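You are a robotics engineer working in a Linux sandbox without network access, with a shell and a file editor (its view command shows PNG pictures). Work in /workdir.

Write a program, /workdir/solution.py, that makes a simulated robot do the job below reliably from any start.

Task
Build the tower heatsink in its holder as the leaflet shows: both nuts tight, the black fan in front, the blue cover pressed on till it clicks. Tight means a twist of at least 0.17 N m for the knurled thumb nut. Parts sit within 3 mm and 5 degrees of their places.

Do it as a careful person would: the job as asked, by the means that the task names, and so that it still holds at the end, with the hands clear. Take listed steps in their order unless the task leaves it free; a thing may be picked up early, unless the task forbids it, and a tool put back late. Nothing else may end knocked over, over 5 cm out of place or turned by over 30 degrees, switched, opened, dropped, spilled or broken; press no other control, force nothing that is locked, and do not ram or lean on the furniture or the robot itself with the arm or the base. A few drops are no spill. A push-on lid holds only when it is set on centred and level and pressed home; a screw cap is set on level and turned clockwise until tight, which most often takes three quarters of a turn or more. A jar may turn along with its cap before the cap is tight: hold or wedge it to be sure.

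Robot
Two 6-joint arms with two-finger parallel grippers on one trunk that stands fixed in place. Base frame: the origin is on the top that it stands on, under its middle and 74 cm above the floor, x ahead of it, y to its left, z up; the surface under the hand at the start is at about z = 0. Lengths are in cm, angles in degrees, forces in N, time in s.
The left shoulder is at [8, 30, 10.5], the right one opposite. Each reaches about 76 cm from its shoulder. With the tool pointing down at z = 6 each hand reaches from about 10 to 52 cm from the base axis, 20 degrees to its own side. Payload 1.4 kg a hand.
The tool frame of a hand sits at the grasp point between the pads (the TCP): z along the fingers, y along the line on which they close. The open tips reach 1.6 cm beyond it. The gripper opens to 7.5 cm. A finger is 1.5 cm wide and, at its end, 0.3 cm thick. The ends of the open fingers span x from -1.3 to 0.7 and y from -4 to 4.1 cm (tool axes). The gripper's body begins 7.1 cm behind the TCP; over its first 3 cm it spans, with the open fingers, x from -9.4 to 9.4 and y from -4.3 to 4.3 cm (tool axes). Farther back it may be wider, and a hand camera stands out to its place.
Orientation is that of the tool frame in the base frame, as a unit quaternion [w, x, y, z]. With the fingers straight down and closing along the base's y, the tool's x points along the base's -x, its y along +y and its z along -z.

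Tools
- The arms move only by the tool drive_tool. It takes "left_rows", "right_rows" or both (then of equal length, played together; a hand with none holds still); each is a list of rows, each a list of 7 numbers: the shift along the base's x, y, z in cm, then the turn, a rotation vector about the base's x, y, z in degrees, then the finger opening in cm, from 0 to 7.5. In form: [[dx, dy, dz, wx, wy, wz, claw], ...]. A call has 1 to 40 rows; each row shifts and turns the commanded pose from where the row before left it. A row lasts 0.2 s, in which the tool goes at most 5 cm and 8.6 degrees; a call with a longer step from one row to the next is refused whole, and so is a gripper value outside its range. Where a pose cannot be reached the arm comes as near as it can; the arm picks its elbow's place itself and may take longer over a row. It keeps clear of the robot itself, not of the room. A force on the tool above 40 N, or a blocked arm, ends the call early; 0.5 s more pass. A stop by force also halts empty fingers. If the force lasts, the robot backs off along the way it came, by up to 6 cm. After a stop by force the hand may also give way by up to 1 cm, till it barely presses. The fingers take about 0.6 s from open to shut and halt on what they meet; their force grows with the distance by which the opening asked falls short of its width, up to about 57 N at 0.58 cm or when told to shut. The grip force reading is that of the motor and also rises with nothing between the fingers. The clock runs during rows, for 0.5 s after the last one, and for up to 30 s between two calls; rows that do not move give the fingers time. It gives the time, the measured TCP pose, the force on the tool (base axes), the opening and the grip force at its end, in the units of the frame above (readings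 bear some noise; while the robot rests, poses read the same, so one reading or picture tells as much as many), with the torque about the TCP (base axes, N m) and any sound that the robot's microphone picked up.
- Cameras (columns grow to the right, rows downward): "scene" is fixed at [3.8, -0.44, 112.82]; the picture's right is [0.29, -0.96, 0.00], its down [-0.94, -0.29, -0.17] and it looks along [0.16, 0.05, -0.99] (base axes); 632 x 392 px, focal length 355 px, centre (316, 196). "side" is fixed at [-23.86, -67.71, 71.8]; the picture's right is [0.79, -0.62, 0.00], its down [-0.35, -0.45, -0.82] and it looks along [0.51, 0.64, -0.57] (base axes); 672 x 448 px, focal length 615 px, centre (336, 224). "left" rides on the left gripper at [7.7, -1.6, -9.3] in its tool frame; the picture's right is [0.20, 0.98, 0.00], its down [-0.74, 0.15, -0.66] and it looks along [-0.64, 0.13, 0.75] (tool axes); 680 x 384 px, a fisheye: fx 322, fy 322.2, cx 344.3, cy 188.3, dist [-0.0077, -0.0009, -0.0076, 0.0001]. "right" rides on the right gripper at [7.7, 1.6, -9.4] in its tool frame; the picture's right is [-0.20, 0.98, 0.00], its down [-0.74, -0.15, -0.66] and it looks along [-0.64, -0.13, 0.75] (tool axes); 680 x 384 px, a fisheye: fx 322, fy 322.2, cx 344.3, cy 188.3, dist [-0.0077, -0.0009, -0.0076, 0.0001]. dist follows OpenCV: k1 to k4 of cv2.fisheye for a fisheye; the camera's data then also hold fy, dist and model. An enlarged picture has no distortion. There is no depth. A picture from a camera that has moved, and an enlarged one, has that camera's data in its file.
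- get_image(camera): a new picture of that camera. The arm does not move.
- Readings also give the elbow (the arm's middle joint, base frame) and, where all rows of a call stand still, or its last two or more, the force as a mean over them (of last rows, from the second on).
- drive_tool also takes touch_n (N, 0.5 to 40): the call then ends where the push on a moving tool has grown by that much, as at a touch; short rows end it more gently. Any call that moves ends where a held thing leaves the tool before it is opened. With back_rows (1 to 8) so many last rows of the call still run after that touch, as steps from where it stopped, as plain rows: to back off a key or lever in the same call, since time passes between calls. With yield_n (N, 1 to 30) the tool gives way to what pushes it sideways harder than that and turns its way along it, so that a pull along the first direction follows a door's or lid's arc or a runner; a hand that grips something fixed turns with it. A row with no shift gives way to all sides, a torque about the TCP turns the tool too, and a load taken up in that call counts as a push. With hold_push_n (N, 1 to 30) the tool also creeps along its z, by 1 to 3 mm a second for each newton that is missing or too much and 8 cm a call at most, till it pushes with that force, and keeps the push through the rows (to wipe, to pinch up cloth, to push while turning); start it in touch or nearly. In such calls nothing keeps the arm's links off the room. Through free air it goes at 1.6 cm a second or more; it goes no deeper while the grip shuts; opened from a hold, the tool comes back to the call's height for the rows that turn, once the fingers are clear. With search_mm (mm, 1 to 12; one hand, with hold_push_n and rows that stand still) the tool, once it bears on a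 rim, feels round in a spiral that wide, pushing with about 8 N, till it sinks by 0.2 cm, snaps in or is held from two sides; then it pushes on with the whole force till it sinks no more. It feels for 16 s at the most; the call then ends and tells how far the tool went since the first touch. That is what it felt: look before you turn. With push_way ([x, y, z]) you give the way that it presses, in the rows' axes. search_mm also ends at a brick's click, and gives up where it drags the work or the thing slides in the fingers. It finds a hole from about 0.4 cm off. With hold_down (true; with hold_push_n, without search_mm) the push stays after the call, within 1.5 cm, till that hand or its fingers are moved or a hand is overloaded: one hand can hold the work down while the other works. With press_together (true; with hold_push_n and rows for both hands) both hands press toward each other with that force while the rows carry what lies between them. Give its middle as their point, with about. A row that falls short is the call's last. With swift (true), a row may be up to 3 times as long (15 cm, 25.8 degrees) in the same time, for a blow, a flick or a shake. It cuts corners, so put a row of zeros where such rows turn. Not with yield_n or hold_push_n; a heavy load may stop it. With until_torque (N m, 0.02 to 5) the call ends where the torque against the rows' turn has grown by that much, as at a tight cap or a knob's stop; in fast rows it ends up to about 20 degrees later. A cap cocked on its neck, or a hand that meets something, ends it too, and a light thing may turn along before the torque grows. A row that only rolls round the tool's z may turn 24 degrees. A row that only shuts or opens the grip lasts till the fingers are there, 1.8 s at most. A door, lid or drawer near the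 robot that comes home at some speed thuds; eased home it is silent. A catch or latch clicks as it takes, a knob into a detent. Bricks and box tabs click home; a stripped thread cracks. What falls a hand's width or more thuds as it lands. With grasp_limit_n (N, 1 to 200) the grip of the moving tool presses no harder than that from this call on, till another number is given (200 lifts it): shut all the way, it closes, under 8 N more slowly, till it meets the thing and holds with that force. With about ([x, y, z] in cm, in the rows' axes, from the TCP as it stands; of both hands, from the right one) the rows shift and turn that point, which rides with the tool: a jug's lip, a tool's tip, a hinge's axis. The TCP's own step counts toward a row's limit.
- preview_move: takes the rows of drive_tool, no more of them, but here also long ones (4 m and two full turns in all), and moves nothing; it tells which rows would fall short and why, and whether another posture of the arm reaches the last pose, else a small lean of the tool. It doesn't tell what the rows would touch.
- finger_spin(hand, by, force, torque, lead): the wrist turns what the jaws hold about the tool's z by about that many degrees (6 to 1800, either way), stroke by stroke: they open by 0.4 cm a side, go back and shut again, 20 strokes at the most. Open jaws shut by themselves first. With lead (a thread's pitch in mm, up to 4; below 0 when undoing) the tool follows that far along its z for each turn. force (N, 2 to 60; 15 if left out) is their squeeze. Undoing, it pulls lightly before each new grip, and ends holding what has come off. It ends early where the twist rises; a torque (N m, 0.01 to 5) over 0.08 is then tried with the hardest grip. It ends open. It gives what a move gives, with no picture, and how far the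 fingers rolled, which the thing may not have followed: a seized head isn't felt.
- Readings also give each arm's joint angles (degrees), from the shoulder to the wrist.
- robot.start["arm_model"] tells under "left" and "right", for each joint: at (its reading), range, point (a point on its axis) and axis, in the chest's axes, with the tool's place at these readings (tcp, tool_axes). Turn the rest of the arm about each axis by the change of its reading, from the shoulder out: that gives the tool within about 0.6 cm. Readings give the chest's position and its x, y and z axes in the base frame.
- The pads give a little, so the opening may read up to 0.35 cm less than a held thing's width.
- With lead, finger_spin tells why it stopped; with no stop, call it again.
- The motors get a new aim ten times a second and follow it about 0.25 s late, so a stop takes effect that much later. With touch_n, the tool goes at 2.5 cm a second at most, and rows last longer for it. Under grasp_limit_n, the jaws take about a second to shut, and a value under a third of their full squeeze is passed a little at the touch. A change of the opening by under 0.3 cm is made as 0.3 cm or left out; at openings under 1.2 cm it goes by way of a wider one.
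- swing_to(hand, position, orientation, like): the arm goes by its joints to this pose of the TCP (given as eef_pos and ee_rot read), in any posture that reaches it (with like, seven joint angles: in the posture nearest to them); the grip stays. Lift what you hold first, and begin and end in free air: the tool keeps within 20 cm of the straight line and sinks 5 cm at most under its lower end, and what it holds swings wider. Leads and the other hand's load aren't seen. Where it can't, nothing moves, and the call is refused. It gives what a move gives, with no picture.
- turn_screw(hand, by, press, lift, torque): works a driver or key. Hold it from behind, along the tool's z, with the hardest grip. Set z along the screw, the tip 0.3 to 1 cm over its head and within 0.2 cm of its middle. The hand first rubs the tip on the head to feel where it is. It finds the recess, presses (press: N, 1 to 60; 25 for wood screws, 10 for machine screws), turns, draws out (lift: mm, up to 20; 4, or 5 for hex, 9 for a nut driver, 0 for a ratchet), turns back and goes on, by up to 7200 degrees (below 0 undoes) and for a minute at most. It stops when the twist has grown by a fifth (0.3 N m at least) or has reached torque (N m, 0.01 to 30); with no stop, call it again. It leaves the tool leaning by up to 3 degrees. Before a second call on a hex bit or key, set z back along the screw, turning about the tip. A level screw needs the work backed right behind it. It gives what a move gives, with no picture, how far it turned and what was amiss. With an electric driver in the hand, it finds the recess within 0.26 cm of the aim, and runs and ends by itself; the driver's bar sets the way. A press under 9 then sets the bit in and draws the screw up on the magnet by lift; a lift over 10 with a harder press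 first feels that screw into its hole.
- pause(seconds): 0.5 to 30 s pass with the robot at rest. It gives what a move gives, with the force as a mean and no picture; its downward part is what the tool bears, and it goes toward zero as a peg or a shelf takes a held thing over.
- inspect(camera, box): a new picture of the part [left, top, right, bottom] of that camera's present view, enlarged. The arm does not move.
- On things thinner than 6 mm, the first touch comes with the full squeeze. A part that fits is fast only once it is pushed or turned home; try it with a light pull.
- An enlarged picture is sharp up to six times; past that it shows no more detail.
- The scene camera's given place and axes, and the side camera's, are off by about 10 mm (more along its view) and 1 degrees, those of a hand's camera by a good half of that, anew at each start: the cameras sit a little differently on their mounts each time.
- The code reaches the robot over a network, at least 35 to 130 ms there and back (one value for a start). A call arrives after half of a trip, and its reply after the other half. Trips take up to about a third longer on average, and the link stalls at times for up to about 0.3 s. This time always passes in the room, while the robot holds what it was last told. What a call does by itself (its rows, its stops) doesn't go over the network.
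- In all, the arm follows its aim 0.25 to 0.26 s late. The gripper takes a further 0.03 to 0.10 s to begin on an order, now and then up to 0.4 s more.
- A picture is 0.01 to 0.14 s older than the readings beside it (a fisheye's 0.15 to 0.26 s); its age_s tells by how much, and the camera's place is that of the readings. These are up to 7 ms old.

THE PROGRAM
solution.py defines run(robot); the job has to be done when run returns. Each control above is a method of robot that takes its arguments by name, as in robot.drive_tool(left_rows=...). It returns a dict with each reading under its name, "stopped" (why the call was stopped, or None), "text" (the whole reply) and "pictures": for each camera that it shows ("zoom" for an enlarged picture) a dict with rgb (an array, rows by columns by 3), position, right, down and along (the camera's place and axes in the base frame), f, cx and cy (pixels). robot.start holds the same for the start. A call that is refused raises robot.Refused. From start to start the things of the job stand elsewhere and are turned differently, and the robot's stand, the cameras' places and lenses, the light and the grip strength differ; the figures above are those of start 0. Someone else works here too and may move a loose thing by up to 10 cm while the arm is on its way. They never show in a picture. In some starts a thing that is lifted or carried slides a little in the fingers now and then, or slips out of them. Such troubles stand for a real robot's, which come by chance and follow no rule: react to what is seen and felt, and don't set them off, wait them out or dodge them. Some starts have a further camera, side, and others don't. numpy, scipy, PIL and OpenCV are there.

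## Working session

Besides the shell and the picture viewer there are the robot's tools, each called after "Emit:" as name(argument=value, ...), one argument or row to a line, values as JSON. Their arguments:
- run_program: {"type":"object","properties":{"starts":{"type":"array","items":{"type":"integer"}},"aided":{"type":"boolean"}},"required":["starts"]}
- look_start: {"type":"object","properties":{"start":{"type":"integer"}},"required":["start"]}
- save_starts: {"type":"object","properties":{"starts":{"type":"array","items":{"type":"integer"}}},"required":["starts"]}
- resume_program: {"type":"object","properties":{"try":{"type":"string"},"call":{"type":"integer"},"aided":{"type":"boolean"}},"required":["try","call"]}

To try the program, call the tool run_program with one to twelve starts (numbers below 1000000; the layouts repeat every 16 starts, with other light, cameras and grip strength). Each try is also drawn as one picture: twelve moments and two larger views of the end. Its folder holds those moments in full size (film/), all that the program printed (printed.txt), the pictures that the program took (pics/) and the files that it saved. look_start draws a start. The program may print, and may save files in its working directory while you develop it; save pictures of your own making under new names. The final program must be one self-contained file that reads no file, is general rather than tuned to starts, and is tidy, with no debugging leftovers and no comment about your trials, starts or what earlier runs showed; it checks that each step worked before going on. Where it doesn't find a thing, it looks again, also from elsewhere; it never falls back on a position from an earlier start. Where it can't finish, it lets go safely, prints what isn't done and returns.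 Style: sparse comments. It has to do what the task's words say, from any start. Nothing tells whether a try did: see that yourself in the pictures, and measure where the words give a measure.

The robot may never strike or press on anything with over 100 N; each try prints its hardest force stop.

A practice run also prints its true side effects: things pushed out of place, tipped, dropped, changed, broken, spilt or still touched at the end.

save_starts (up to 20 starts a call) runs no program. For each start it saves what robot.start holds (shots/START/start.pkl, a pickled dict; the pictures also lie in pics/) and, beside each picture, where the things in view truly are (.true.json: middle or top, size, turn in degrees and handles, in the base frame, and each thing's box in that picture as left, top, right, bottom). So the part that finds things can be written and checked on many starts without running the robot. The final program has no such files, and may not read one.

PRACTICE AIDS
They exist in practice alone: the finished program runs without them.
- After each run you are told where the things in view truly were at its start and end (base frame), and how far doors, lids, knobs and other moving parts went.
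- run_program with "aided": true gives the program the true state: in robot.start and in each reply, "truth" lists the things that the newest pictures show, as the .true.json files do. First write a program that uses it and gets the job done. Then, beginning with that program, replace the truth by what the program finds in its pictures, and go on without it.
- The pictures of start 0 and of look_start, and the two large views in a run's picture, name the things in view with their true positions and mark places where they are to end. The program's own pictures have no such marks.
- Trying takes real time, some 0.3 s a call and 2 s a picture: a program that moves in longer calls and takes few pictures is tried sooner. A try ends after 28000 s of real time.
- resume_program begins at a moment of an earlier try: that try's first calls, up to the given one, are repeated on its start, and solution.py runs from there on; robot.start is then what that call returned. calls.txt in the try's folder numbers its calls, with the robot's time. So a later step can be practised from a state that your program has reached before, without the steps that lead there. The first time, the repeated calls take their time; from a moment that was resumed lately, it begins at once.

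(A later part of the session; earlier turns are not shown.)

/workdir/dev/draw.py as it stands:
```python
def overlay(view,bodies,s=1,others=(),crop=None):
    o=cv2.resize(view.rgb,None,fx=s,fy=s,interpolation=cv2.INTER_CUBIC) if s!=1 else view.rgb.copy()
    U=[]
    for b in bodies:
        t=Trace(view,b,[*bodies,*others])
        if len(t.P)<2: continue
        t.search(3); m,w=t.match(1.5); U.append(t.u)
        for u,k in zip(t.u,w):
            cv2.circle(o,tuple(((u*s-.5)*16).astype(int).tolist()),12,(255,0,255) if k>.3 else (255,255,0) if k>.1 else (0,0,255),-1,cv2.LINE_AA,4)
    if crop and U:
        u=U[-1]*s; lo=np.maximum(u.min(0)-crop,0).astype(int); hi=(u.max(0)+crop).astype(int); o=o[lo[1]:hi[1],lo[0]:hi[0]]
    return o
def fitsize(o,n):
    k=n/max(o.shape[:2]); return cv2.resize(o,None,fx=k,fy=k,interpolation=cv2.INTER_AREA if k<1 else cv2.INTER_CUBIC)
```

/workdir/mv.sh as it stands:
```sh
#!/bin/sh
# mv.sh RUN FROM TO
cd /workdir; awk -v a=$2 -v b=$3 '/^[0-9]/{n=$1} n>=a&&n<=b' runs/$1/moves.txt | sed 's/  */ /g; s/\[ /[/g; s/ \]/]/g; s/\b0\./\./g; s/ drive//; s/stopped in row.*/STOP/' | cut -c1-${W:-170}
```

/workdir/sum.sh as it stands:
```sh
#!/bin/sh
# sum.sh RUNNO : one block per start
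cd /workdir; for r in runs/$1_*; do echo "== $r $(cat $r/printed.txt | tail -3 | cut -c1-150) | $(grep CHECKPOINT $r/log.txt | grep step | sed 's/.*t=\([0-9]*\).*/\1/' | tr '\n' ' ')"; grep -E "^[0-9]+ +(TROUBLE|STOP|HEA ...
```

Emit:
run_program(
  starts=[22,19,20,24,25,26],
  aided=true,
)

```text
start 22: the program ran to its end; ended at 1677 s after 751 calls; force stops 0; side effects: none; picture: runs/046_start22/film.png
truly, at the start (base frame, cm): copper base block middle [24.9, -4.5, 1.6], turned -156.0 degrees; looped heat pipe middle [40.6, 18.5, 7.0], turned -90.0 degrees; looped heat pipe middle [44.4, 18.5, 7.0], turned -90.0 degrees; looped heat pipe middle [48.4, 18.5, 7.0], turned -90.0 degrees; clamp bar middle [26.7, 15.5, 0.9], turned -97.0 degrees; fin pack middle [20.5, -32.8, 1.0], turned -55.0 degrees; fin pack middle [23.7, -46.7, 1.0], turned -26.0 degrees; fin pack middle [18.7, -16.4, 1.0], turned -144.0 degrees; fin pack middle [39.2, -41.4, 1.0], turned 161.0 degrees; slide-on fan middle [45.5, -24.5, 4.2], turned -117.0 degrees; slide-on fan middle [53.4, -37.2, 4.2], turned 88.0 degrees; knurled thumb nut middle [23.9, 4.3, 0.7], turned -84.0 degrees; knurled thumb nut middle [36.3, 7.2, 0.7], turned -71.0 degrees; top cover middle [47.9, -1.2, 0.7], turned -81.0 degrees; carton middle [48.0, 43.5, 4.5], turned 0.0 degrees; tower heatsink leaflet middle [63.0, -8.1, 13.3], turned -90.0 degrees
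truly, at the end (base frame, cm): copper base block middle [37.0, -10.5, 2.4], turned 89.0 degrees; looped heat pipe middle [38.5, -10.5, 7.6], turned -90.0 degrees; looped heat pipe middle [37.0, -10.5, 7.6], turned -90.0 degrees; looped heat pipe middle [35.5, -10.5, 7.6], turned -90.0 degrees; clamp bar middle [37.0, -10.4, 3.1], turned 89.0 degrees; fin pack middle [37.0, -10.5, 7.8], turned 90.0 degrees; fin pack middle [37.0, -10.4, 11.8], turned 90.0 degrees; fin pack middle [37.0, -10.5, 5.8], turned -90.0 degrees; fin pack middle [37.0, -10.5, 9.8], turned -90.0 degrees; slide-on fan middle [33.7, -10.4, 8.9], turned -90.0 degrees; slide-on fan middle [40.3, -10.5, 8.9], turned 90.0 degrees; knurled thumb nut middle [41.2, -10.6, 3.7], turned -76.0 degrees; knurled thumb nut middle [32.8, -10.4, 3.7], turned -102.0 degrees; top cover middle [37.0, -10.5, 13.5], turned -90.0 degrees; carton middle [48.0, -59.5, 4.5], turned 0.0 degrees
The heatsink is built.

start 19: the program ran to its end; ended at 1516 s after 711 calls; force stops 0; side effects: none; picture: runs/046_start19/film.png
truly, at the start (base frame, cm): copper base block middle [28.2, 19.4, 1.6], turned 58.0 degrees; looped heat pipe middle [40.6, 18.5, 7.0], turned -90.0 degrees; looped heat pipe middle [44.4, 18.5, 7.0], turned -90.0 degrees; looped heat pipe middle [48.4, 18.5, 7.0], turned -90.0 degrees; clamp bar middle [60.1, 26.3, 0.9], turned -110.0 degrees; fin pack middle [18.6, -14.3, 1.0], turned 95.0 degrees; fin pack middle [23.1, -40.1, 1.0], turned -98.0 degrees; fin pack middle [16.2, -1.3, 1.0], turned -49.0 degrees; fin pack middle [36.5, -43.7, 1.0], turned -40.0 degrees; slide-on fan middle [35.1, -26.2, 4.2], turned -116.0 degrees; slide-on fan middle [44.8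, -31.8, 4.2], turned -128.0 degrees; knurled thumb nut middle [25.6, -1.1, 0.7], turned -63.0 degrees; knurled thumb nut middle [33.5, 6.2, 0.7], turned -114.0 degrees; top cover middle [45.5, 1.7, 0.7], turned -105.0 degrees; carton middle [48.0, 43.5, 4.5], turned 0.0 degrees; tower heatsink leaflet middle [62.2, -10.5, 13.3], turned -91.0 degrees
truly, at the end (base frame, cm): copper base block middle [37.0, -10.5, 2.4], turned -91.0 degrees; looped heat pipe middle [38.5, -10.5, 7.6], turned -90.0 degrees; looped heat pipe middle [37.0, -10.5, 7.6], turned -90.0 degrees; looped heat pipe middle [35.5, -10.5, 7.6], turned -90.0 degrees; clamp bar middle [37.0, -10.5, 3.1], turned -91.0 degrees; fin pack middle [37.0, -10.5, 5.8], turned 90.0 degrees; fin pack middle [37.0, -10.5, 9.8], turned 90.0 degrees; fin pack middle [37.0, -10.5, 7.8], turned -90.0 degrees; fin pack middle [37.0, -10.5, 11.8], turned 90.0 degrees; slide-on fan middle [33.6, -10.5, 8.9], turned -90.0 degrees; slide-on fan middle [40.3, -10.5, 8.9], turned 90.0 degrees; knurled thumb nut middle [32.8, -10.5, 3.7], turned -65.0 degrees; knurled thumb nut middle [41.2, -10.6, 3.7], turned -60.0 degrees; top cover middle [37.0, -10.5, 13.5], turned 90.0 degrees; carton middle [48.0, -59.5, 4.5], turned 0.0 degrees
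The heatsink is built.

start 20: the program ran to its end; ended at 1708 s after 806 calls; force stops 0; side effects: none; picture: runs/046_start20/film.png
truly, at the start (base frame, cm): copper base block middle [10.8, -5.9, 1.6], turned 22.0 degrees; looped heat pipe middle [40.6, 18.5, 7.0], turned -90.0 degrees; looped heat pipe middle [44.4, 18.5, 7.0], turned -90.0 degrees; looped heat pipe middle [48.4, 18.5, 7.0], turned -90.0 degrees; clamp bar middle [30.4, 15.5, 0.9], turned 66.0 degrees; fin pack middle [21.8, -10.2, 1.0], turned 40.0 degrees; fin pack middle [25.6, -24.5, 1.0], turned -152.0 degrees; fin pack middle [41.7, -44.2, 1.0], turned 30.0 degrees; fin pack middle [60.5, -41.9, 1.0], turned 159.0 degrees; slide-on fan middle [44.2, -26.0, 4.2], turned -62.0 degrees; slide-on fan middle [35.3, -26.9, 4.2], turned -95.0 degrees; knurled thumb nut middle [30.8, 1.3, 0.7], turned -63.0 degrees; knurled thumb nut middle [25.0, 3.2, 0.7], turned 169.0 degrees; top cover middle [43.5, 6.6, 0.7], turned -63.0 degrees; carton middle [48.0, 43.5, 4.5], turned 0.0 degrees; carton middle [48.0, -59.5, 4.5], turned 0.0 degrees
truly, at the end (base frame, cm): copper base block middle [37.0, -10.5, 2.4], turned 89.0 degrees; looped heat pipe middle [38.5, -10.5, 7.6], turned -90.0 degrees; looped heat pipe middle [37.0, -10.5, 7.6], turned -90.0 degrees; looped heat pipe middle [35.5, -10.5, 7.6], turned -90.0 degrees; clamp bar middle [37.0, -10.4, 3.1], turned -91.0 degrees; fin pack middle [37.0, -10.5, 5.8], turned 90.0 degrees; fin pack middle [37.0, -10.5, 7.8], turned -90.0 degrees; fin pack middle [37.0, -10.5, 9.8], turned 90.0 degrees; fin pack middle [37.0, -10.5, 11.8], turned -90.0 degrees; slide-on fan middle [33.6, -10.5, 8.9], turned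 -90.0 degrees; slide-on fan middle [40.3, -10.4, 8.9], turned 90.0 degrees; knurled thumb nut middle [32.8, -10.5, 3.7], turned -87.0 degrees; knurled thumb nut middle [41.2, -10.6, 3.7], turned 171.0 degrees; top cover middle [37.0, -10.5, 13.5], turned -90.0 degrees; carton middle [48.0, 43.5, 4.5], turned 0.0 degrees
The heatsink is built.

start 24: the program ran to its end; ended at 1469 s after 727 calls; force stops 0; side effects: none; picture: runs/046_start24/film.png
truly, at the start (base frame, cm): copper base block middle [24.1, 18.0, 1.6], turned -114.0 degrees; looped heat pipe middle [40.6, 18.5, 7.0], turned -90.0 degrees; looped heat pipe middle [44.4, 18.5, 7.0], turned -90.0 degrees; looped heat pipe middle [48.4, 18.5, 7.0], turned -90.0 degrees; clamp bar middle [46.6, 28.1, 0.9], turned -85.0 degrees; fin pack middle [22.0, -28.4, 1.0], turned 88.0 degrees; fin pack middle [19.3, -12.2, 1.0], turned -75.0 degrees; fin pack middle [35.7, -25.9, 1.0], turned 80.0 degrees; fin pack middle [34.5, -38.5, 1.0], turned -155.0 degrees; slide-on fan middle [43.7, -26.7, 4.2], turned -76.0 degrees; slide-on fan middle [50.7, -39.4, 4.2], turned -101.0 degrees; knurled thumb nut middle [25.3, 1.3, 0.7], turned -65.0 degrees; knurled thumb nut middle [41.1, -0.3, 0.7], turned -12.0 degrees; top cover middle [41.5, 6.7, 0.7], turned -140.0 degrees; carton middle [48.0, 43.5, 4.5], turned 0.0 degrees; tower heatsink leaflet middle [61.8, -9.8, 13.3], turned -91.0 degrees
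truly, at the end (base frame, cm): copper base block middle [37.0, -10.5, 2.4], turned -91.0 degrees; looped heat pipe middle [38.5, -10.5, 7.6], turned -90.0 degrees; looped heat pipe middle [37.0, -10.5, 7.6], turned -90.0 degrees; looped heat pipe middle [35.5, -10.5, 7.6], turned -90.0 degrees; clamp bar middle [37.0, -10.4, 3.1], turned 89.0 degrees; fin pack middle [37.0, -10.5, 9.8], turned 90.0 degrees; fin pack middle [37.0, -10.5, 7.8], turned -90.0 degrees; fin pack middle [37.0, -10.5, 5.8], turned 90.0 degrees; fin pack middle [37.0, -10.5, 11.8], turned -90.0 degrees; slide-on fan middle [33.7, -10.5, 8.9], turned -90.0 degrees; slide-on fan middle [40.3, -10.5, 8.9], turned 90.0 degrees; knurled thumb nut middle [41.2, -10.6, 3.7], turned -61.0 degrees; knurled thumb nut middle [32.8, -10.4, 3.7], turned -42.0 degrees; top cover middle [37.0, -10.5, 13.5], turned -90.0 degrees; carton middle [48.0, -59.5, 4.5], turned 0.0 degrees; carton middle [48.0, 43.5, 4.5], turned 0.0 degrees
The heatsink is built.

start 25: the program ran to its end; ended at 1546 s after 736 calls; force stops 0; side effects: none; picture: runs/046_start25/film.png
truly, at the start (base frame, cm): copper base block middle [27.1, 18.7, 1.6], turned 75.0 degrees; looped heat pipe middle [40.6, 18.5, 7.0], turned -90.0 degrees; looped heat pipe middle [44.4, 18.5, 7.0], turned -90.0 degrees; looped heat pipe middle [48.4, 18.5, 7.0], turned -90.0 degrees; clamp bar middle [15.1, -8.2, 0.9], turned 147.0 degrees; fin pack middle [19.9, -20.7, 1.0], turned -85.0 degrees; fin pack middle [21.7, -37.4, 1.0], turned -6.0 degrees; fin pack middle [30.2, -25.3, 1.0], turned 20.0 degrees; fin pack middle [33.2, -35.9, 1.0], turned -107.0 degrees; slide-on fan middle [48.4, -18.9, 4.2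], turned -104.0 degrees; slide-on fan middle [44.7, -31.8, 4.2], turned -33.0 degrees; knurled thumb nut middle [25.5, 1.0, 0.7], turned 124.0 degrees; knurled thumb nut middle [32.6, 1.4, 0.7], turned -85.0 degrees; top cover middle [46.5, 3.9, 0.7], turned -63.0 degrees; carton middle [48.0, 43.5, 4.5], turned 0.0 degrees; carton middle [48.0, -59.5, 4.5], turned 0.0 degrees
truly, at the end (base frame, cm): copper base block middle [37.0, -10.5, 2.4], turned 89.0 degrees; looped heat pipe middle [38.5, -10.5, 7.6], turned -90.0 degrees; looped heat pipe middle [37.0, -10.5, 7.6], turned -90.0 degrees; looped heat pipe middle [35.5, -10.5, 7.6], turned -90.0 degrees; clamp bar middle [37.1, -10.5, 3.1], turned 89.0 degrees; fin pack middle [37.0, -10.5, 7.8], turned -90.0 degrees; fin pack middle [37.0, -10.5, 11.8], turned -90.0 degrees; fin pack middle [37.0, -10.5, 5.8], turned -90.0 degrees; fin pack middle [37.0, -10.5, 9.8], turned -90.0 degrees; slide-on fan middle [33.7, -10.5, 8.9], turned -90.0 degrees; slide-on fan middle [40.3, -10.6, 8.9], turned 90.0 degrees; knurled thumb nut middle [41.2, -10.6, 3.7], turned 134.0 degrees; knurled thumb nut middle [32.8, -10.5, 3.7], turned -93.0 degrees; top cover middle [37.0, -10.5, 13.5], turned -90.0 degrees; carton middle [48.0, -59.5, 4.5], turned 0.0 degrees; carton middle [48.0, 43.5, 4.5], turned 0.0 degrees
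The heatsink is built.

start 26: the program ran to its end; ended at 1625 s after 778 calls; force stops 0; side effects: none; picture: runs/046_start26/film.png
truly, at the start (base frame, cm): copper base block middle [22.4, -11.0, 1.6], turned -38.0 degrees; looped heat pipe middle [40.6, 18.5, 7.0], turned -90.0 degrees; looped heat pipe middle [44.4, 18.5, 7.0], turned -90.0 degrees; looped heat pipe middle [48.4, 18.5, 7.0], turned -90.0 degrees; clamp bar middle [13.3, 0.4, 0.9], turned -178.0 degrees; fin pack middle [20.4, -24.6, 1.0], turned 170.0 degrees; fin pack middle [23.8, -35.3, 1.0], turned -1.0 degrees; fin pack middle [55.1, -37.8, 1.0], turned 106.0 degrees; fin pack middle [36.2, -43.7, 1.0], turned -71.0 degrees; slide-on fan middle [42.8, -25.7, 4.2], turned 176.0 degrees; slide-on fan middle [46.6, -37.7, 4.2], turned -108.0 degrees; knurled thumb nut middle [20.4, -0.1, 0.7], turned -86.0 degrees; knurled thumb nut middle [40.6, 2.3, 0.7], turned 70.0 degrees; top cover middle [48.3, -1.9, 0.7], turned -78.0 degrees; carton middle [48.0, 43.5, 4.5], turned 0.0 degrees; tower heatsink leaflet middle [62.6, -9.0, 13.3], turned -90.0 degrees
truly, at the end (base frame, cm): copper base block middle [37.0, -10.5, 2.4], turned -91.0 degrees; looped heat pipe middle [38.5, -10.5, 7.6], turned -90.0 degrees; looped heat pipe middle [37.0, -10.5, 7.6], turned -90.0 degrees; looped heat pipe middle [35.5, -10.5, 7.6], turned -90.0 degrees; clamp bar middle [37.0, -10.5, 3.1], turned 90.0 degrees; fin pack middle [37.0, -10.5, 5.8], turned -90.0 degrees; fin pack middle [37.0, -10.5, 7.8], turned -90.0 degrees; fin pack middle [37.0, -10.5, 9.8], turned -90.0 degrees; fin pack middle [37.1, -10.4, 11.8], turned 90.0 degrees; slide-on fan middle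 [33.7, -10.4, 8.9], turned -90.0 degrees; slide-on fan middle [40.4, -10.5, 8.9], turned 90.0 degrees; knurled thumb nut middle [41.2, -10.6, 3.7], turned -74.0 degrees; knurled thumb nut middle [32.8, -10.5, 3.7], turned 56.0 degrees; top cover middle [37.0, -10.5, 13.5], turned -90.0 degrees; carton middle [48.0, -59.5, 4.5], turned 0.0 degrees; carton middle [48.0, 43.5, 4.5], turned 0.0 degrees
The heatsink is built.
```

```bash
cd /workdir; ./sum.sh 046
```

```text
== runs/046_start19 The heatsink is built. | 96 150 199 243 289 387 727 1042 1087 1128 1180 1226 1326 1396 1492 1510 
182 TROUBLE the left arm is held up;709 HEARD snap;

== runs/046_start20 The heatsink is built. | 81 138 187 230 270 360 721 1038 1083 1151 1229 1281 1458 1591 1681 1703 
117 SLID;142 SLID;188 SLID;623 STOP (right hand): the held thing left the tool; the commanded pos;623 TROUBLE the white fan slipped out of the fingers;625 slipped at [14.28 .18 3.28];632 find white fan ((.59), ([13.94, .46]));804 HEARD snap;

== runs/046_start22 The heatsink is built. | 82 133 173 222 273 348 674 999 1089 1315 1366 1411 1512 1591 1649 1672 
497 STOP (right hand): the held thing left the tool; the commanded pos;497 TROUBLE the pack slipped out of the fingers;499 slipped at [ 26.13 -25.24 7.29];506 find pack ((.55), ([ 31.65, -21.7 ]));510 find pack ((.52), ([ 40.42, -27.47]));514 find pack;522 find pack ((.89), ([ 25.27, -27.45]));546 SLID;749 HEARD snap;

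== runs/046_start24 The heatsink is built. | 79 128 177 222 265 363 687 1016 1064 1102 1138 1180 1283 1394 1443 1464 
190 SLID;725 HEARD snap;

== runs/046_start25 The heatsink is built. | 88 144 194 242 283 399 758 1066 1144 1184 1225 1294 1368 1436 1524 1540 
236 SLID;624 SLID;695 SLID;734 HEARD snap;

== runs/046_start26 The heatsink is built. | 81 143 191 240 286 350 683 1028 1101 1193 1300 1360 1459 1542 1601 1619 
776 HEARD snap;
```

```bash
cd /workdir; W=190 ./mv.sh 046_start19 174 187 | sed 's/ o[0-9.]* g[0-9]*//'; for r in runs/04[46]_*; do echo -n "$r: "; grep -B1 -E "seated nut" $r/log.txt | grep tighten | sed 's/  */ /g; s/\[ /[/' | awk '{printf "turned %s  Mz %s idle %s | ", $3,$8,$9}'; echo; done
```

```text
174 t308 l n3 d[.35 -.06 .08 .02 -.04 -.14] c4.60 -> p[60.05 26.55 3.98] F[.83 -.29 -.17] M[-.06 .05 .03] 
175 t310 l n8 d[-. . -2.6 -. -. .] c4.60 {'touch_n': 12} -> p[60.35 26.49 2.94] F[-2.1 . -.8] M[-.02 .02 .03] STOP
176 t312 l n4 d[-.2 .09 -1.55 .35 .79 -.13] c4.60 -> p[60.36 26.58 1.83] F[-2.66 .1 -.52] M[-.01 -.02 -.02] 
177 t313 l n3 d[-.18 -. -.39 .29 1.1 -.15] c4.60 -> p[60.3 26.6 1.48] F[-.52 -.63 .37] M[-.01 .03 .02] 
# grasp miss [-.15 -.02 -.09 -.02 -.08 .19]
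178 t314 l n2 d[. . . . . .] c0.00 -> p[60.28 26.58 1.43] F[.51 .2 1.02] M[-.05 . -.01] 
# width 2.69 2.80
179 t316 l n7 d[.01 -. 3.5 . -. .] c0.00 -> p[59.47 26.57 4.2] F[1.93 -.21 -1.11] M[. .02 -.01] 
# grip bar .59 [.07 -. . -.05 .05 -.11] .59 [.08 . -.01 -.1 .09 -.2]
181 t321 l n22 d[-36.85 -14.73 -1.06 1.71 -.48 -9.73] c0.00 -> p[25.35 11.64 4.18] F[4.61 2.67 10.42] M[-.13 -.24 .08] 
182 t323 l n4 d[-1.84 .18 -.3 -.07 5. -1.25] c0.00 -> p[21.64 12.15 3.47] F[-.4 .77 -1.48] M[.01 -.01 .02] 
# TROUBLE the left arm is held up
183 t324 l n4 d[1.67 -.31 .37 -.34 -4.84 1.25] c0.00 -> p[23.14 11.81 3.83] F[-.18 -.07 -.84] M[.04 .02 -.02] 
184 t327 l n14 d[-.02 -. -3.5 . -. -.] c0.00 {'touch_n': 8} -> p[23.08 11.78 1.24] F[-.7 1. -.5] M[-.02 .03 .01] STOP
# lower True [-.23 -.06 -.11 -.19 .54 -.47] [-.7 1. -.5]
185 t328 l n2 d[. . . . . .] c4.60 -> p[23.21 11.81 1.32] F[-.59 .77 -.33] M[-.02 .02 .01] 
186 t330 l n6 d[.17 .04 2.68 -.07 -.08 .25] c4.60 -> p[23.41 11.78 3.9] F[.18 -.45 -.79] M[-.02 -.03 -.01] 
# study bar .84 .84 [.27 -.01 . . . -.39]
runs/044_start16: turned 2170.00  Mz 0.33] idle 0.04 | turned 2204.00  Mz 0.33] idle 0.03 | 
runs/044_start17: turned 2444.00  Mz 0.3 idle ] | turned 2240.00  Mz 0.41] idle 0.03 | 
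runs/044_start18: turned 2184.00  Mz 0.34] idle 0.03 | turned 2184.00  Mz 0.31] idle 0.03 | 
runs/044_start21: turned 2400.00  Mz 0.3 idle ] | turned 2280.00  Mz 0.35] idle 0.03 | 
runs/044_start22: turned 2268.00  Mz 0.3 idle ] | turned 2160.00  Mz 0.3 idle ] | 
runs/044_start23: turned 2262.00  Mz 0.32] idle 0.03 | turned 2176.00  Mz 0.33] idle 0.03 | 
runs/046_start19: turned 2304.00  Mz 0.32] idle 0.03 | turned 2184.00  Mz 0.33] idle 0.02 | 
runs/046_start20: turned 2400.00  Mz 0.31] idle 0.03 | turned 2160.00  Mz 0.41] idle 0.04 | 
runs/046_start22: turned 2268.00  Mz 0.32] idle 0.03 | turned 2160.00  Mz 0.35] idle 0.04 | 
runs/046_start24: turned 2236.00  Mz 0.31] idle 0.03 | turned 2184.00  Mz 0.32] idle 0.03 | 
runs/046_start25: turned 2256.00  Mz 0.31] idle 0.03 | turned 2184.00  Mz 0.34] idle 0.03 | 
runs/046_start26: turned 2376.00  Mz 0.33] idle 0.03 | turned 2296.00  Mz 0.39] idle 0.03 | 
```

```bash
cd /workdir; ls; wc -l src/*; cat final.py; cat build.sh
```

```text
__pycache__
build.sh
d1.py
d10.py
d11.py
d12.py
d13.py
d2.py
d3.py
d4.py
d5.py
d6.py
d7.py
d8.py
d9.py
dd.sh
dev
dry.py
ed.py
final.py
last.sh
layouts.pkl
lg.sh
mv.sh
off.py
old
pics
runs
shots
solution.py
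src
start0
sum.sh
tools.py
v
vt.py
vw.py
   118 src/a_geo.py
   142 src/b_shape.py
   191 src/c_parts.py
   198 src/d_fit.py
    62 src/e_chain.py
   322 src/f_arm.py
   197 src/g_find.py
   278 src/h_bench.py
   405 src/i_hands.py
   345 src/j_steps.py
  2258 total
import re,glob,py_compile
out=[]
for f in sorted(glob.glob('/workdir/src/[a-y]_*.py')):
    for l in open(f).read().splitlines():
        if re.match(r'\s*(note|snap|keep)\(',l) or l.endswith('# dev'): continue
        out.append(l)
s='\n'.join(out)+'\n'
s=re.sub(r'\n+(# -{20,})',r'\n\n\n\1',s)
open('/workdir/solution.py','w').write(s); py_compile.compile('/workdir/solution.py',doraise=True)
print(len(out),'lines; longest',max(map(len,out)))
for i,l in enumerate(s.splitlines()):
    if len(l)>120: print(i+1,len(l))
#!/bin/sh
cd /workdir; cat src/[a-y]_*.py dev/draw.py dev/base.py "$@" > solution.py; python3 -m py_compile solution.py
```

```bash
cd /workdir; cat src/a_geo.py src/b_shape.py src/c_parts.py
```

```text
"""Builds the tower heatsink. Lengths are in cm, angles in degrees, poses are 4x4 matrices."""
import copy
import functools
import itertools

import cv2
import numpy as np
from scipy.ndimage import minimum_filter1d
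from scipy.spatial.transform import Rotation

X, Y, Z = np.eye(3)


# ---------------------------------------------------------------- poses

def pose(p=(0, 0, 0), turn=(0, 0, 0)):
    T = np.eye(4)
    T[:3, :3] = cv2.Rodrigues(np.radians(np.asarray(turn, float)))[0]
    T[:3, 3] = p
    return T


def flat(x, y, z=0.0, yaw=0.0):
    return pose((x, y, z), (0, 0, yaw))


def inv(T):
    return np.linalg.inv(T)


def carry(T, P):
    P = np.asarray(P, float) @ T[..., :3, :3].swapaxes(-1, -2)
    return P + (T[:3, 3] if T.ndim == 2 else T[:, None, :3, 3])


def turn_of(R):
    return Rotation.from_matrix(R[..., :3, :3]).as_rotvec(degrees=True)


def gap(A, B):
    """Shift and turn, in world axes, that take pose B to pose A."""
    turn = turn_of(A[..., :3, :3] @ B[..., :3, :3].swapaxes(-1, -2))
    return np.concatenate([A[..., :3, 3] - B[..., :3, 3], turn], -1)


def nudge(T, d):
    d = np.array(d, float)
    out = np.broadcast_to(T, np.broadcast_shapes(T.shape, d.shape[:-1] + (4, 4))).copy()
    out[..., :3, :3] = Rotation.from_rotvec(d[..., 3:], degrees=True).as_matrix() @ out[..., :3, :3]
    out[..., :3, 3] += d[..., :3]
    return out


def raised(T, height):
    return pose((0, 0, height)) @ T


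def swivelled(T, point, turn):
    return pose(point, turn) @ pose(-np.asarray(point)) @ T


def tool_at(p, yaw=0.0, pitch=0.0):
    """Fingers down with the camera toward -x, leant by pitch toward the camera, then turned by yaw."""
    return flat(*p, yaw) @ pose(turn=(0, -pitch, 0)) @ np.diag([-1.0, 1, -1, 1])


def spread(slack, axes=None):
    """Covariance of a pose that may be off by slack along and about the given axes."""
    R = np.eye(6) if axes is None else np.kron(np.eye(2), axes[:3, :3])
    return R @ np.diag(np.square(slack) + 1e-8) @ R.T


def lever(offset):
    """Maps a pose's shift and turn to those of a point that rides with it at the offset."""
    A = np.eye(6)
    A[:3, 3:] = np.radians(np.cross(np.eye(3), offset)).T
    return A


def yaw_of(T):
    return np.degrees(np.arctan2(T[1, 0] - T[0, 1], T[0, 0] + T[1, 1]))


def tilt_of(T):
    return np.degrees(np.arccos(np.clip(T[2, 2], -1, 1)))


def wrap(angle, period=360):
    return (angle + period / 2) % period - period / 2


def norm(v):
    return np.linalg.norm(v, axis=-1)


def unit(v):
    v = np.asarray(v, float)
    return v / (norm(v)[..., None] + 1e-12)


def across(axis):
    a = unit(np.cross(axis, X if abs(axis[0]) < 0.8 else Y))
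    return a, np.cross(axis, a)


def spiral(k):
    return np.sqrt(k) * np.array([np.cos(2.4 * k), np.sin(2.4 * k)])


def tiles(low, high, size):
    """The middles of tiles of at most this size that fill a rectangle."""
    return itertools.product(*(np.linspace(a, b, 2 * int((b - a) / size + 1) + 1)[1::2] for a, b in zip(low, high)))


def lattice(x, y, z, n=5):
    return np.array(list(itertools.product(*(np.linspace(*span, n) if np.ndim(span) else [span] for span in (x, y, z)))))


# ---------------------------------------------------------------- shapes

class Shape:
    """A union of convex solids, with the lines that it shows to a camera."""

    def __init__(self, spacing=0.2):
        self.spacing, self.creases = spacing, 0.7
        self.solids, self.lines, self.rods, self.corners = [], [], [], []

    def count(self, length):
        return max(2, int(length / self.spacing + 0.37))

    def line(self, a, b, n1=Z, n2=None, weight=1.0):
        """An edge between faces with the normals n1 and n2, or a line drawn on the face n1."""
        a, b = np.array(a, float), np.array(b, float)
        n = self.count(norm(b - a))
        P = a + np.outer((np.arange(n) + 0.5) / n, b - a)
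        self.add(P, unit(b - a), n1, n1 if n2 is None else n2, weight)

    def add(self, P, tangent, n1, n2, weight):
        parts = [np.broadcast_to(v, P.shape) for v in (P, tangent, n1, n2)]
        self.lines.append(np.column_stack(parts + [np.full(len(P), weight)]))

    def outline(self, corners, normal=Z, weight=1.0):
        for a, b in zip(corners, np.roll(corners, 1, 0)):
            self.line(a, b, normal, weight=weight)

    def circle(self, centre, r, normal=Z, rim=False, weight=1.0):
        a, b = across(normal)
        n = max(12, self.count(2 * np.pi * r))
        t = np.arange(n) * 2 * np.pi / n
        out = np.outer(np.cos(t), a) + np.outer(np.sin(t), b)
        self.add(np.array(centre) + r * out, np.cross(normal, out), normal, out if rim else normal, weight)

    def solid(self, planes, weight=1.0):
        planes = np.array(planes, float)
        planes /= norm(planes[:, :3])[:, None]
        self.solids.append(planes)
        A, d = planes[:, :3], planes[:, 3]
        trios = np.array(list(itertools.combinations(range(len(A)), 3)))
        trios = trios[abs(np.linalg.det(A[trios])) > 1e-3]
        corners = np.linalg.solve(A[trios], d[trios][..., None])[..., 0]
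        self.corners.append(corners[(corners @ A.T < d + 1e-6).all(1)])
        for i, j in itertools.combinations(range(len(A)) if weight else (), 2):
            t = np.cross(A[i], A[j])
            if norm(t) < 0.1:
                continue
            p = np.linalg.solve([A[i], A[j], t], [d[i], d[j], 0])
            t = unit(t)
            rate, room = A @ t, d - A @ p
            if (room[abs(rate) < 1e-6] < -1e-6).any():
                continue
            lo = (room[rate < -1e-6] / rate[rate < -1e-6]).max()
            hi = (room[rate > 1e-6] / rate[rate > 1e-6]).min()
            if hi - lo > 0.33:
                self.line(p + lo * t, p + hi * t, A[i], A[j], weight)

    def box(self, x, y, z, top=(0, 0), corner=0.0, weight=1.0):
        """top: bevels of the upper edges that face x and y; corner: bevel of the upright edges."""
        spans = [sorted(v) for v in (x, y, z)]
        faces = [[np.r_[-axis, -lo], np.r_[axis, hi]] for axis, (lo, hi) in zip((X, Y, Z), spans)]
        planes = [f for pair in faces for f in pair]
        for side, cut in zip(faces, top):
            planes += [f + faces[2][1] - [0, 0, 0, cut] for f in side if cut]
        planes += [f + g - [0, 0, 0, corner] for f in faces[0] for g in faces[1] if corner]
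        self.solid(planes, weight)

    def rod(self, a, b, ra, rb=None, ends=(False, False), weight=1.0):
        a, b, rb = np.array(a, float), np.array(b, float), ra if rb is None else rb
        axis, length = unit(b - a), norm(b - a)
        u, v = across(axis)
        planes = [np.r_[-axis, -axis @ a], np.r_[axis, axis @ b]]
        for t in np.arange(8) * np.pi / 4:
            n = u * np.cos(t) + v * np.sin(t) + axis * 0.92 * (ra - rb) / length
            planes.append(np.r_[n, n @ a + 0.92 * ra])
        self.solid(planes, 0)
        if weight:
            n = self.count(length)
            t = (np.arange(n) + 0.5) / n
            slope = np.full(n, (ra - rb) / length)
            self.rods.append(np.c_[a + np.outer(t, b - a), np.tile(axis, (n, 1)), ra + t * (rb - ra), slope,
                                   np.full(n, weight)])
        for shown, centre, r, normal in zip(ends, (a, b), (ra, rb), (-axis, axis)):
            if shown:
                self.circle(centre, r, normal, rim=True, weight=weight)

    def done(self):
        self.lines = np.vstack(self.lines + [np.zeros((0, 13))])
        self.rods = np.vstack(self.rods + [np.zeros((0, 9))])
        self.planes = np.vstack(self.solids)
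        self.starts = np.cumsum([0] + [len(s) for s in self.solids[:-1]])
        self.corners = np.vstack(self.corners)
        self.low, self.high = self.corners.min(0), self.corners.max(0)
        self.frame = np.array(list(itertools.product(*zip(self.low, self.high))))
        skin = np.vstack([self.corners, self.lines[:, :3], self.rods[:, :3]])
        self.skin = skin[np.unique(np.floor(skin / 0.9), axis=0, return_index=True)[1]]
        return self

    def edges(self, eye):
        """Points, tangents and weights of all lines; those turned away from the eye weigh nothing."""
        L = self.lines
        ray = unit(eye - L[:, :3])
        f1, f2 = (ray * L[:, 6:9]).sum(1), (ray * L[:, 9:12]).sum(1)
        bend = (L[:, 6:9] * L[:, 9:12]).sum(1)
        front = np.minimum(f1, f2)
        crease = self.creases * ((bend < 0.5) & (front > 0))
        weight = np.where(f1 * f2 < 0, 1.0, np.where(bend > 0.99, front > 0.15, crease))
        points, tangents, weights = [L[:, :3]], [L[:, 3:6]], [weight * L[:, 12]]
        centre, axis, r, slope, w = self.rods[:, :3], self.rods[:, 3:6], *self.rods[:, 6:].T
        ray = eye - centre
        height = (ray * axis).sum(1)
        ray = ray - height[:, None] * axis
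        cos = (r - slope * height) / (norm(ray) + 1e-9)
        for side in (1, -1):
            sin = side * np.sqrt(np.clip(1 - cos ** 2, 0, 1))
            out = cos[:, None] * unit(ray) + sin[:, None] * np.cross(axis, unit(ray))
            points.append(centre + r[:, None] * out)
            tangents.append(unit(axis - slope[:, None] * out))
            weights.append(w * (abs(cos) < 0.95))
        return np.vstack(points), np.vstack(tangents), np.concatenate(weights)

    def hides(self, eye, P, grow=-0.012):
        A, d = self.planes[:, :3], self.planes[:, 3] + grow
        room = (d - A @ eye).astype(np.float32)
        rate = ((P - eye) @ A.T).astype(np.float32)
        rate[abs(rate) < 1e-9] = 1e-9
        t = room / rate
        enter = np.maximum.reduceat(np.where(rate < 0, t, 0), self.starts, 1)
        leave = np.minimum.reduceat(np.where(rate > 0, np.minimum(t, 1), 1), self.starts, 1)
        return (np.maximum(enter, 0) < leave).any(1)

    def distance(self, P, within):
        """A lower bound of each point's distance from the shape; it is tight only within the given distances."""
        out = norm(np.maximum(np.maximum(self.low - P, P - self.high), 0))
        near = out < within
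        if near.any():
            over = P[near] @ self.planes[:, :3].T - self.planes[:, 3]
            over = np.maximum.reduceat(over, self.starts, 1).min(1)
            out[near] = np.where(over < 0, over, np.maximum(over, out[near]))
        return out


# ---------------------------------------------------------------- the parts
# Each has its origin under its middle and the holder's axes when in place: x from front to back, z up.

SIDES = (-1, 1)
PLATE, COMB_TOP, PITCH, STUD_X, LEG_Y = 0.8, 4.8, 1.5, 4.2, 2.9
PIPE_R, PIPE_H, RACK_PLATE, RACK_PITCH = 0.395, 12.5, 0.7, 4.0
PACK_H, NUT_H, NUT_R, STUD_H, FAN_X = 2.0, 1.25, 1.08, 3.1, 3.34
TIP = 1.4


def make_holder():
    s = Shape()
    s.box((-7.5, 7.5), (-7, 7), (0.1, PLATE), (0.12, 0.12))
    s.outline([(-7.2, -3, PLATE), (-6.1, -3, PLATE), (-6.1, 3, PLATE), (-7.2, 3, PLATE)], weight=1.5)
    bevel = (0.23, 0.23)
    for i in SIDES:
        for j in SIDES:
            s.circle((i * 6.8, j * 6.3, PLATE + 0.17), 0.335)
            for a, b in ((0.42, 1.08), (1.92, 2.575)):
                s.box((j * a, j * b), (i * 2.195, i * 3.34), (PLATE, COMB_TOP), bevel, weight=0.5)
        s.box((-2.575, 2.575), (i * 3.34, i * 4), (PLATE, COMB_TOP), bevel, weight=0.5)
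        s.box((i * 5.23, i * 5.79), (-1.1, 1.1), (PLATE, 1.37), (0.21, 0.21), weight=0.5)
        s.box((-2, 2), (i * 1.835, i * 2.4), (PLATE, 1.2), (0.21, 0.21), weight=0.3)
    return s.done()


def make_rack():
    s = Shape()
    s.box((-6, 6), (-5.1, 5.1), (0, RACK_PLATE), (0.12, 0.12))
    for i in SIDES:
        for j in SIDES:
            s.circle((i * 5.3, j * 4.4, RACK_PLATE + 0.17), 0.335, weight=2)
            for x in (-RACK_PITCH, 0, RACK_PITCH):
                s.box((x + j * 0.45, x + j * 1.05), (i * 2.2, i * 3.34), (RACK_PLATE, 4.7), (0.23, 0.23), weight=0)
        s.box((-5.05, 5.05), (i * 3.34, i * 4), (RACK_PLATE, 4.7), (0.23, 0.23), weight=0.2)
    return s.done()


def make_base():
    s = Shape(0.15)
    s.box((-2.6, 2.6), (-1.79, 1.79), (0, 0.5))
    for i in SIDES:
        s.box((i * 2.6, i * 5.18), (-1.19, 1.19), (0, 0.39))
        for a, b in ((0.425, 1.075), (1.925, 2.6)):
            s.box((i * a, i * b), (-1.79, 1.79), (0.5, 1.1), (0.17, 0.17), weight=0.5)
        s.rod((i * STUD_X, 0, 0.39), (i * STUD_X, 0, 1.37), 0.69, ends=(False, True))
        s.rod((i * STUD_X, 0, 1.37), (i * STUD_X, 0, STUD_H - 0.17), 0.245, weight=1.5)
        s.rod((i * STUD_X, 0, STUD_H - 0.17), (i * STUD_X, 0, STUD_H), 0.245, 0.15, ends=(False, True))
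    return s.done()


def make_pipe():
    s = Shape()
    for i in SIDES:
        s.rod((0, i * LEG_Y, PIPE_R + 1), (0, i * LEG_Y, PIPE_H - 1), PIPE_R)
        s.rod((0, i * LEG_Y, PIPE_H - 1), (0, i * LEG_Y, PIPE_H), PIPE_R, 0.1, weight=3)
        arc = [(0, i * (LEG_Y - 1 + np.sin(t)), PIPE_R + 1 - np.cos(t)) for t in np.linspace(0, np.pi / 2, 4)]
        for a, b in zip(arc, arc[1:]):
            s.rod(a, b, PIPE_R)
    s.rod((0, 1 - LEG_Y, PIPE_R), (0, LEG_Y - 1, PIPE_R), PIPE_R)
    return s.done()


def make_bar():
    s = Shape(0.15)
    s.box((-5.3, 5.3), (-1.4, 1.4), (0, 0.8), corner=0.4)
    s.box((-2.2, 2.2), (-1.32, 1.32), (0.8, 1.8), weight=0.4)
    for i in SIDES:
        s.circle((i * STUD_X, 0, 0.8), 0.29, weight=2)
    return s.done()


def make_nut():
    s = Shape(0.08)
    s.rod((0, 0, 0.25), (0, 0, NUT_H), NUT_R, ends=(True, True))
    s.rod((0, 0, 0), (0, 0, 0.25), 0.8, ends=(True, False))
    s.circle((0, 0, NUT_H), 0.28, weight=2)
    return s.done()


def make_pack():
    s = Shape(0.15)
    s.box((-2.6, 2.6), (-3.85, 3.85), (0, PACK_H), weight=0)
    end = [(2.6, 4.2), (2.14, 4.2), (2.14, 3.85), (1.66, 3.85), (1.66, 4.2)]
    end = [(-x, y) for x, y in end] + end[::-1]
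    for i in SIDES:
        for x in ((-2.6, -2.14), (-1.66, 1.66), (2.14, 2.6)):
            s.box(x, (i * 3.85, i * 4.2), (0, PACK_H), weight=0)
        for x in (-PITCH, 0, PITCH):
            s.circle((x, i * LEG_Y, PACK_H), 0.412, weight=1.5)
        for j in SIDES:
            s.line((i * 2.6, j * 4.2, 0), (i * 2.6, j * 4.2, PACK_H), i * X, j * Y, 0.5)
    ring = np.array([(i * x, i * y) for i in SIDES for x, y in end])
    for a, b in zip(ring, np.roll(ring, -1, 0)):
        out = unit([a[1] - b[1], b[0] - a[0], 0])
        s.line((*a, PACK_H), (*b, PACK_H), Z, out)
        if norm(a - b) > 1:
            s.line((*a, 0), (*b, 0), -Z, out, 0.4)
    return s.done()


def make_fan():
    s = Shape()
    bevels = [(0, i, j, 3.6 + 7.96 * (j > 0)) for i in SIDES for j in SIDES]
    faces = [(-1, 0, 0, 1.81), (1, 0, 0, 0.7), (0, -1, 0, 3.96), (0, 1, 0, 3.96), (0, 0, -1, 0), (0, 0, 1, 7.96)]
    s.solid(faces + bevels)
    for i, x in zip(SIDES, (-1.81, 0.7)):
        s.box((-0.15, 1.8), (i * 4.24, i * 4.48), (0, 8))
        s.box((-0.15, 0.7), (i * 3.96, i * 4.24), (0, 7.96), weight=0)
        s.box((0.7, 1.82), (i * 3.74, i * 4.45), (8, 8.25))
        s.box((1.26, 1.62), (i * 3.9, i * 4.24), (0.06, 8), weight=0.5)
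        s.circle((x, 0, 3.98), 3.675, i * X, weight=0.6)
        for y, z in itertools.product((-3.42, 3.42), repeat=2):
            s.circle((x, y, 3.98 + z), 0.225, i * X, weight=1.5)
    return s.done()


def make_cover():
    s = Shape(0.15)
    s.box((-2.4, 2.4), (-3.59, 3.59), (0, 1.08), corner=0.22)
    s.box((-2.3, 2.3), (-3.5, 3.5), (1.08, 1.165), weight=0)
    s.box((-2.39, 2.39), (-3.59, 3.59), (1.165, 1.4), (0.05, 0.05), corner=0.15)
    return s.done()


def make_leaflet():
    s = Shape(0.6)
    up, out = np.array([0.447, 0, 0.894]), np.array([-0.894, 0, 0.447])
    s.solid([(*out, 0), (*-out, 0.3), (*up, 29.7), (*-up, 0), (*Y, 21), (*-Y, 21)], 0)
    s.outline([-21 * Y, 21 * Y, 21 * Y + 29.7 * up, -21 * Y + 29.7 * up], out)
    return s.done()


def make_block(x, y, z):
    s = Shape(1.0)
    s.box(x, y, z)
    return s.done()


# Sections of a finger in tool axes: z, x of the flat and of the curved side, y of the inner and outer face.
FINGER = np.array([(TIP, 0.62, -0.45, 0, 0.29), (1.1, 0.62, -0.76, 0, 0.36), (0.1, 0.63, -1.67, 0.01, 0.52),
                   (-1.4, 0.65, -3.0, 0.09, 0.78), (-2.9, 0.67, -4.29, 0.17, 1.39), (-4.4, 0.69, -5.83, 0.3, 2.0),
                   (-5.1, 0.7, -7.2, 0.37, 2.27)])


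def finger_sections(opening, side):
    return np.array([[(x, side * (opening / 2 + y), z) for x, y in ((xf, yi), (xf, yo), (xc, yo), (xc, yi))]
                     for z, xf, xc, yi, yo in FINGER])


@functools.cache
def make_fingers(opening):
    s = Shape(0.15)
    for side in SIDES:
        sections = finger_sections(opening, side)
        for a, b in zip(sections, sections[1:]):
            normals = unit(np.cross(np.roll(a, -1, 0) - a, b - a))
            normals *= np.sign((normals * (a - (a + b).mean(0) / 2)).sum(1))[:, None]
            s.solid([(*Z, a[0, 2]), (*-Z, -b[0, 2]), *np.c_[normals, (normals * a).sum(1)]], 0)
            for j in range(4):
                s.line(a[j], b[j], normals[j], normals[j - 1])
                if a[0, 2] == TIP:
                    s.line(a[j], a[(j + 1) % 4], Z, normals[j])
        s.box((-9, 0.7), (side * (opening / 2 + 0.3), side * (opening / 2 + 2.7)), (-7, -5.1), weight=0)
    s.box((-9, 0.8), (-4.7, 4.7), (-9.2, -6.3), weight=0)
    s.creases = 0
    return s.done()


@functools.cache
def hand_balls(opening, camera_y):
    """Balls (x, y, z, r) in tool axes that stand for the hand."""
    balls = []
    for side in SIDES:
        sections = finger_sections(opening, side)
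        foot = sections[-1] + [[0, 0, -1.6], [0, 0.4 * side, -1.6], [-1.9, 0.4 * side, -1.6], [-1.9, 0, -1.6]]
        sections = np.vstack([sections, foot[None]])
        for section in np.vstack([sections, (sections[2:] + sections[1:-1]) / 2]):
            for share in np.linspace(0, 1, int(np.ptp(section[:, 0]) / 1.1) + 2):
                balls += [(*p, 0) for p in share * section[:2] + (1 - share) * section[:1:-1]]
    balls += [(x, y, -8.0, 1.1) for x in (-0.3, -2.9, -5.5, -8) for y in np.linspace(-3.7, 3.7, 6)]
    balls += [(-4.4, 0, z, 3.1) for z in (-11, -14, -17)] + [(-8.2, 0, -10.3, 1.8)]
    balls += [(x, camera_y * (x + 4.4) / 13.6, -11.8, 0.7) for x in np.arange(-1, 8, 1.2)]
    return np.array(balls + [(9.2, camera_y * 1.15, -11.1, 2.0)])


SHAPES = dict(holder=make_holder(), rack=make_rack(), base=make_base(), pipe=make_pipe(), bar=make_bar(),
              nut=make_nut(), pack=make_pack(), fan=make_fan(), cover=make_cover(), leaflet=make_leaflet(),
              carton=make_block((-17, 17), (-9, 9), (0, 9)))
```

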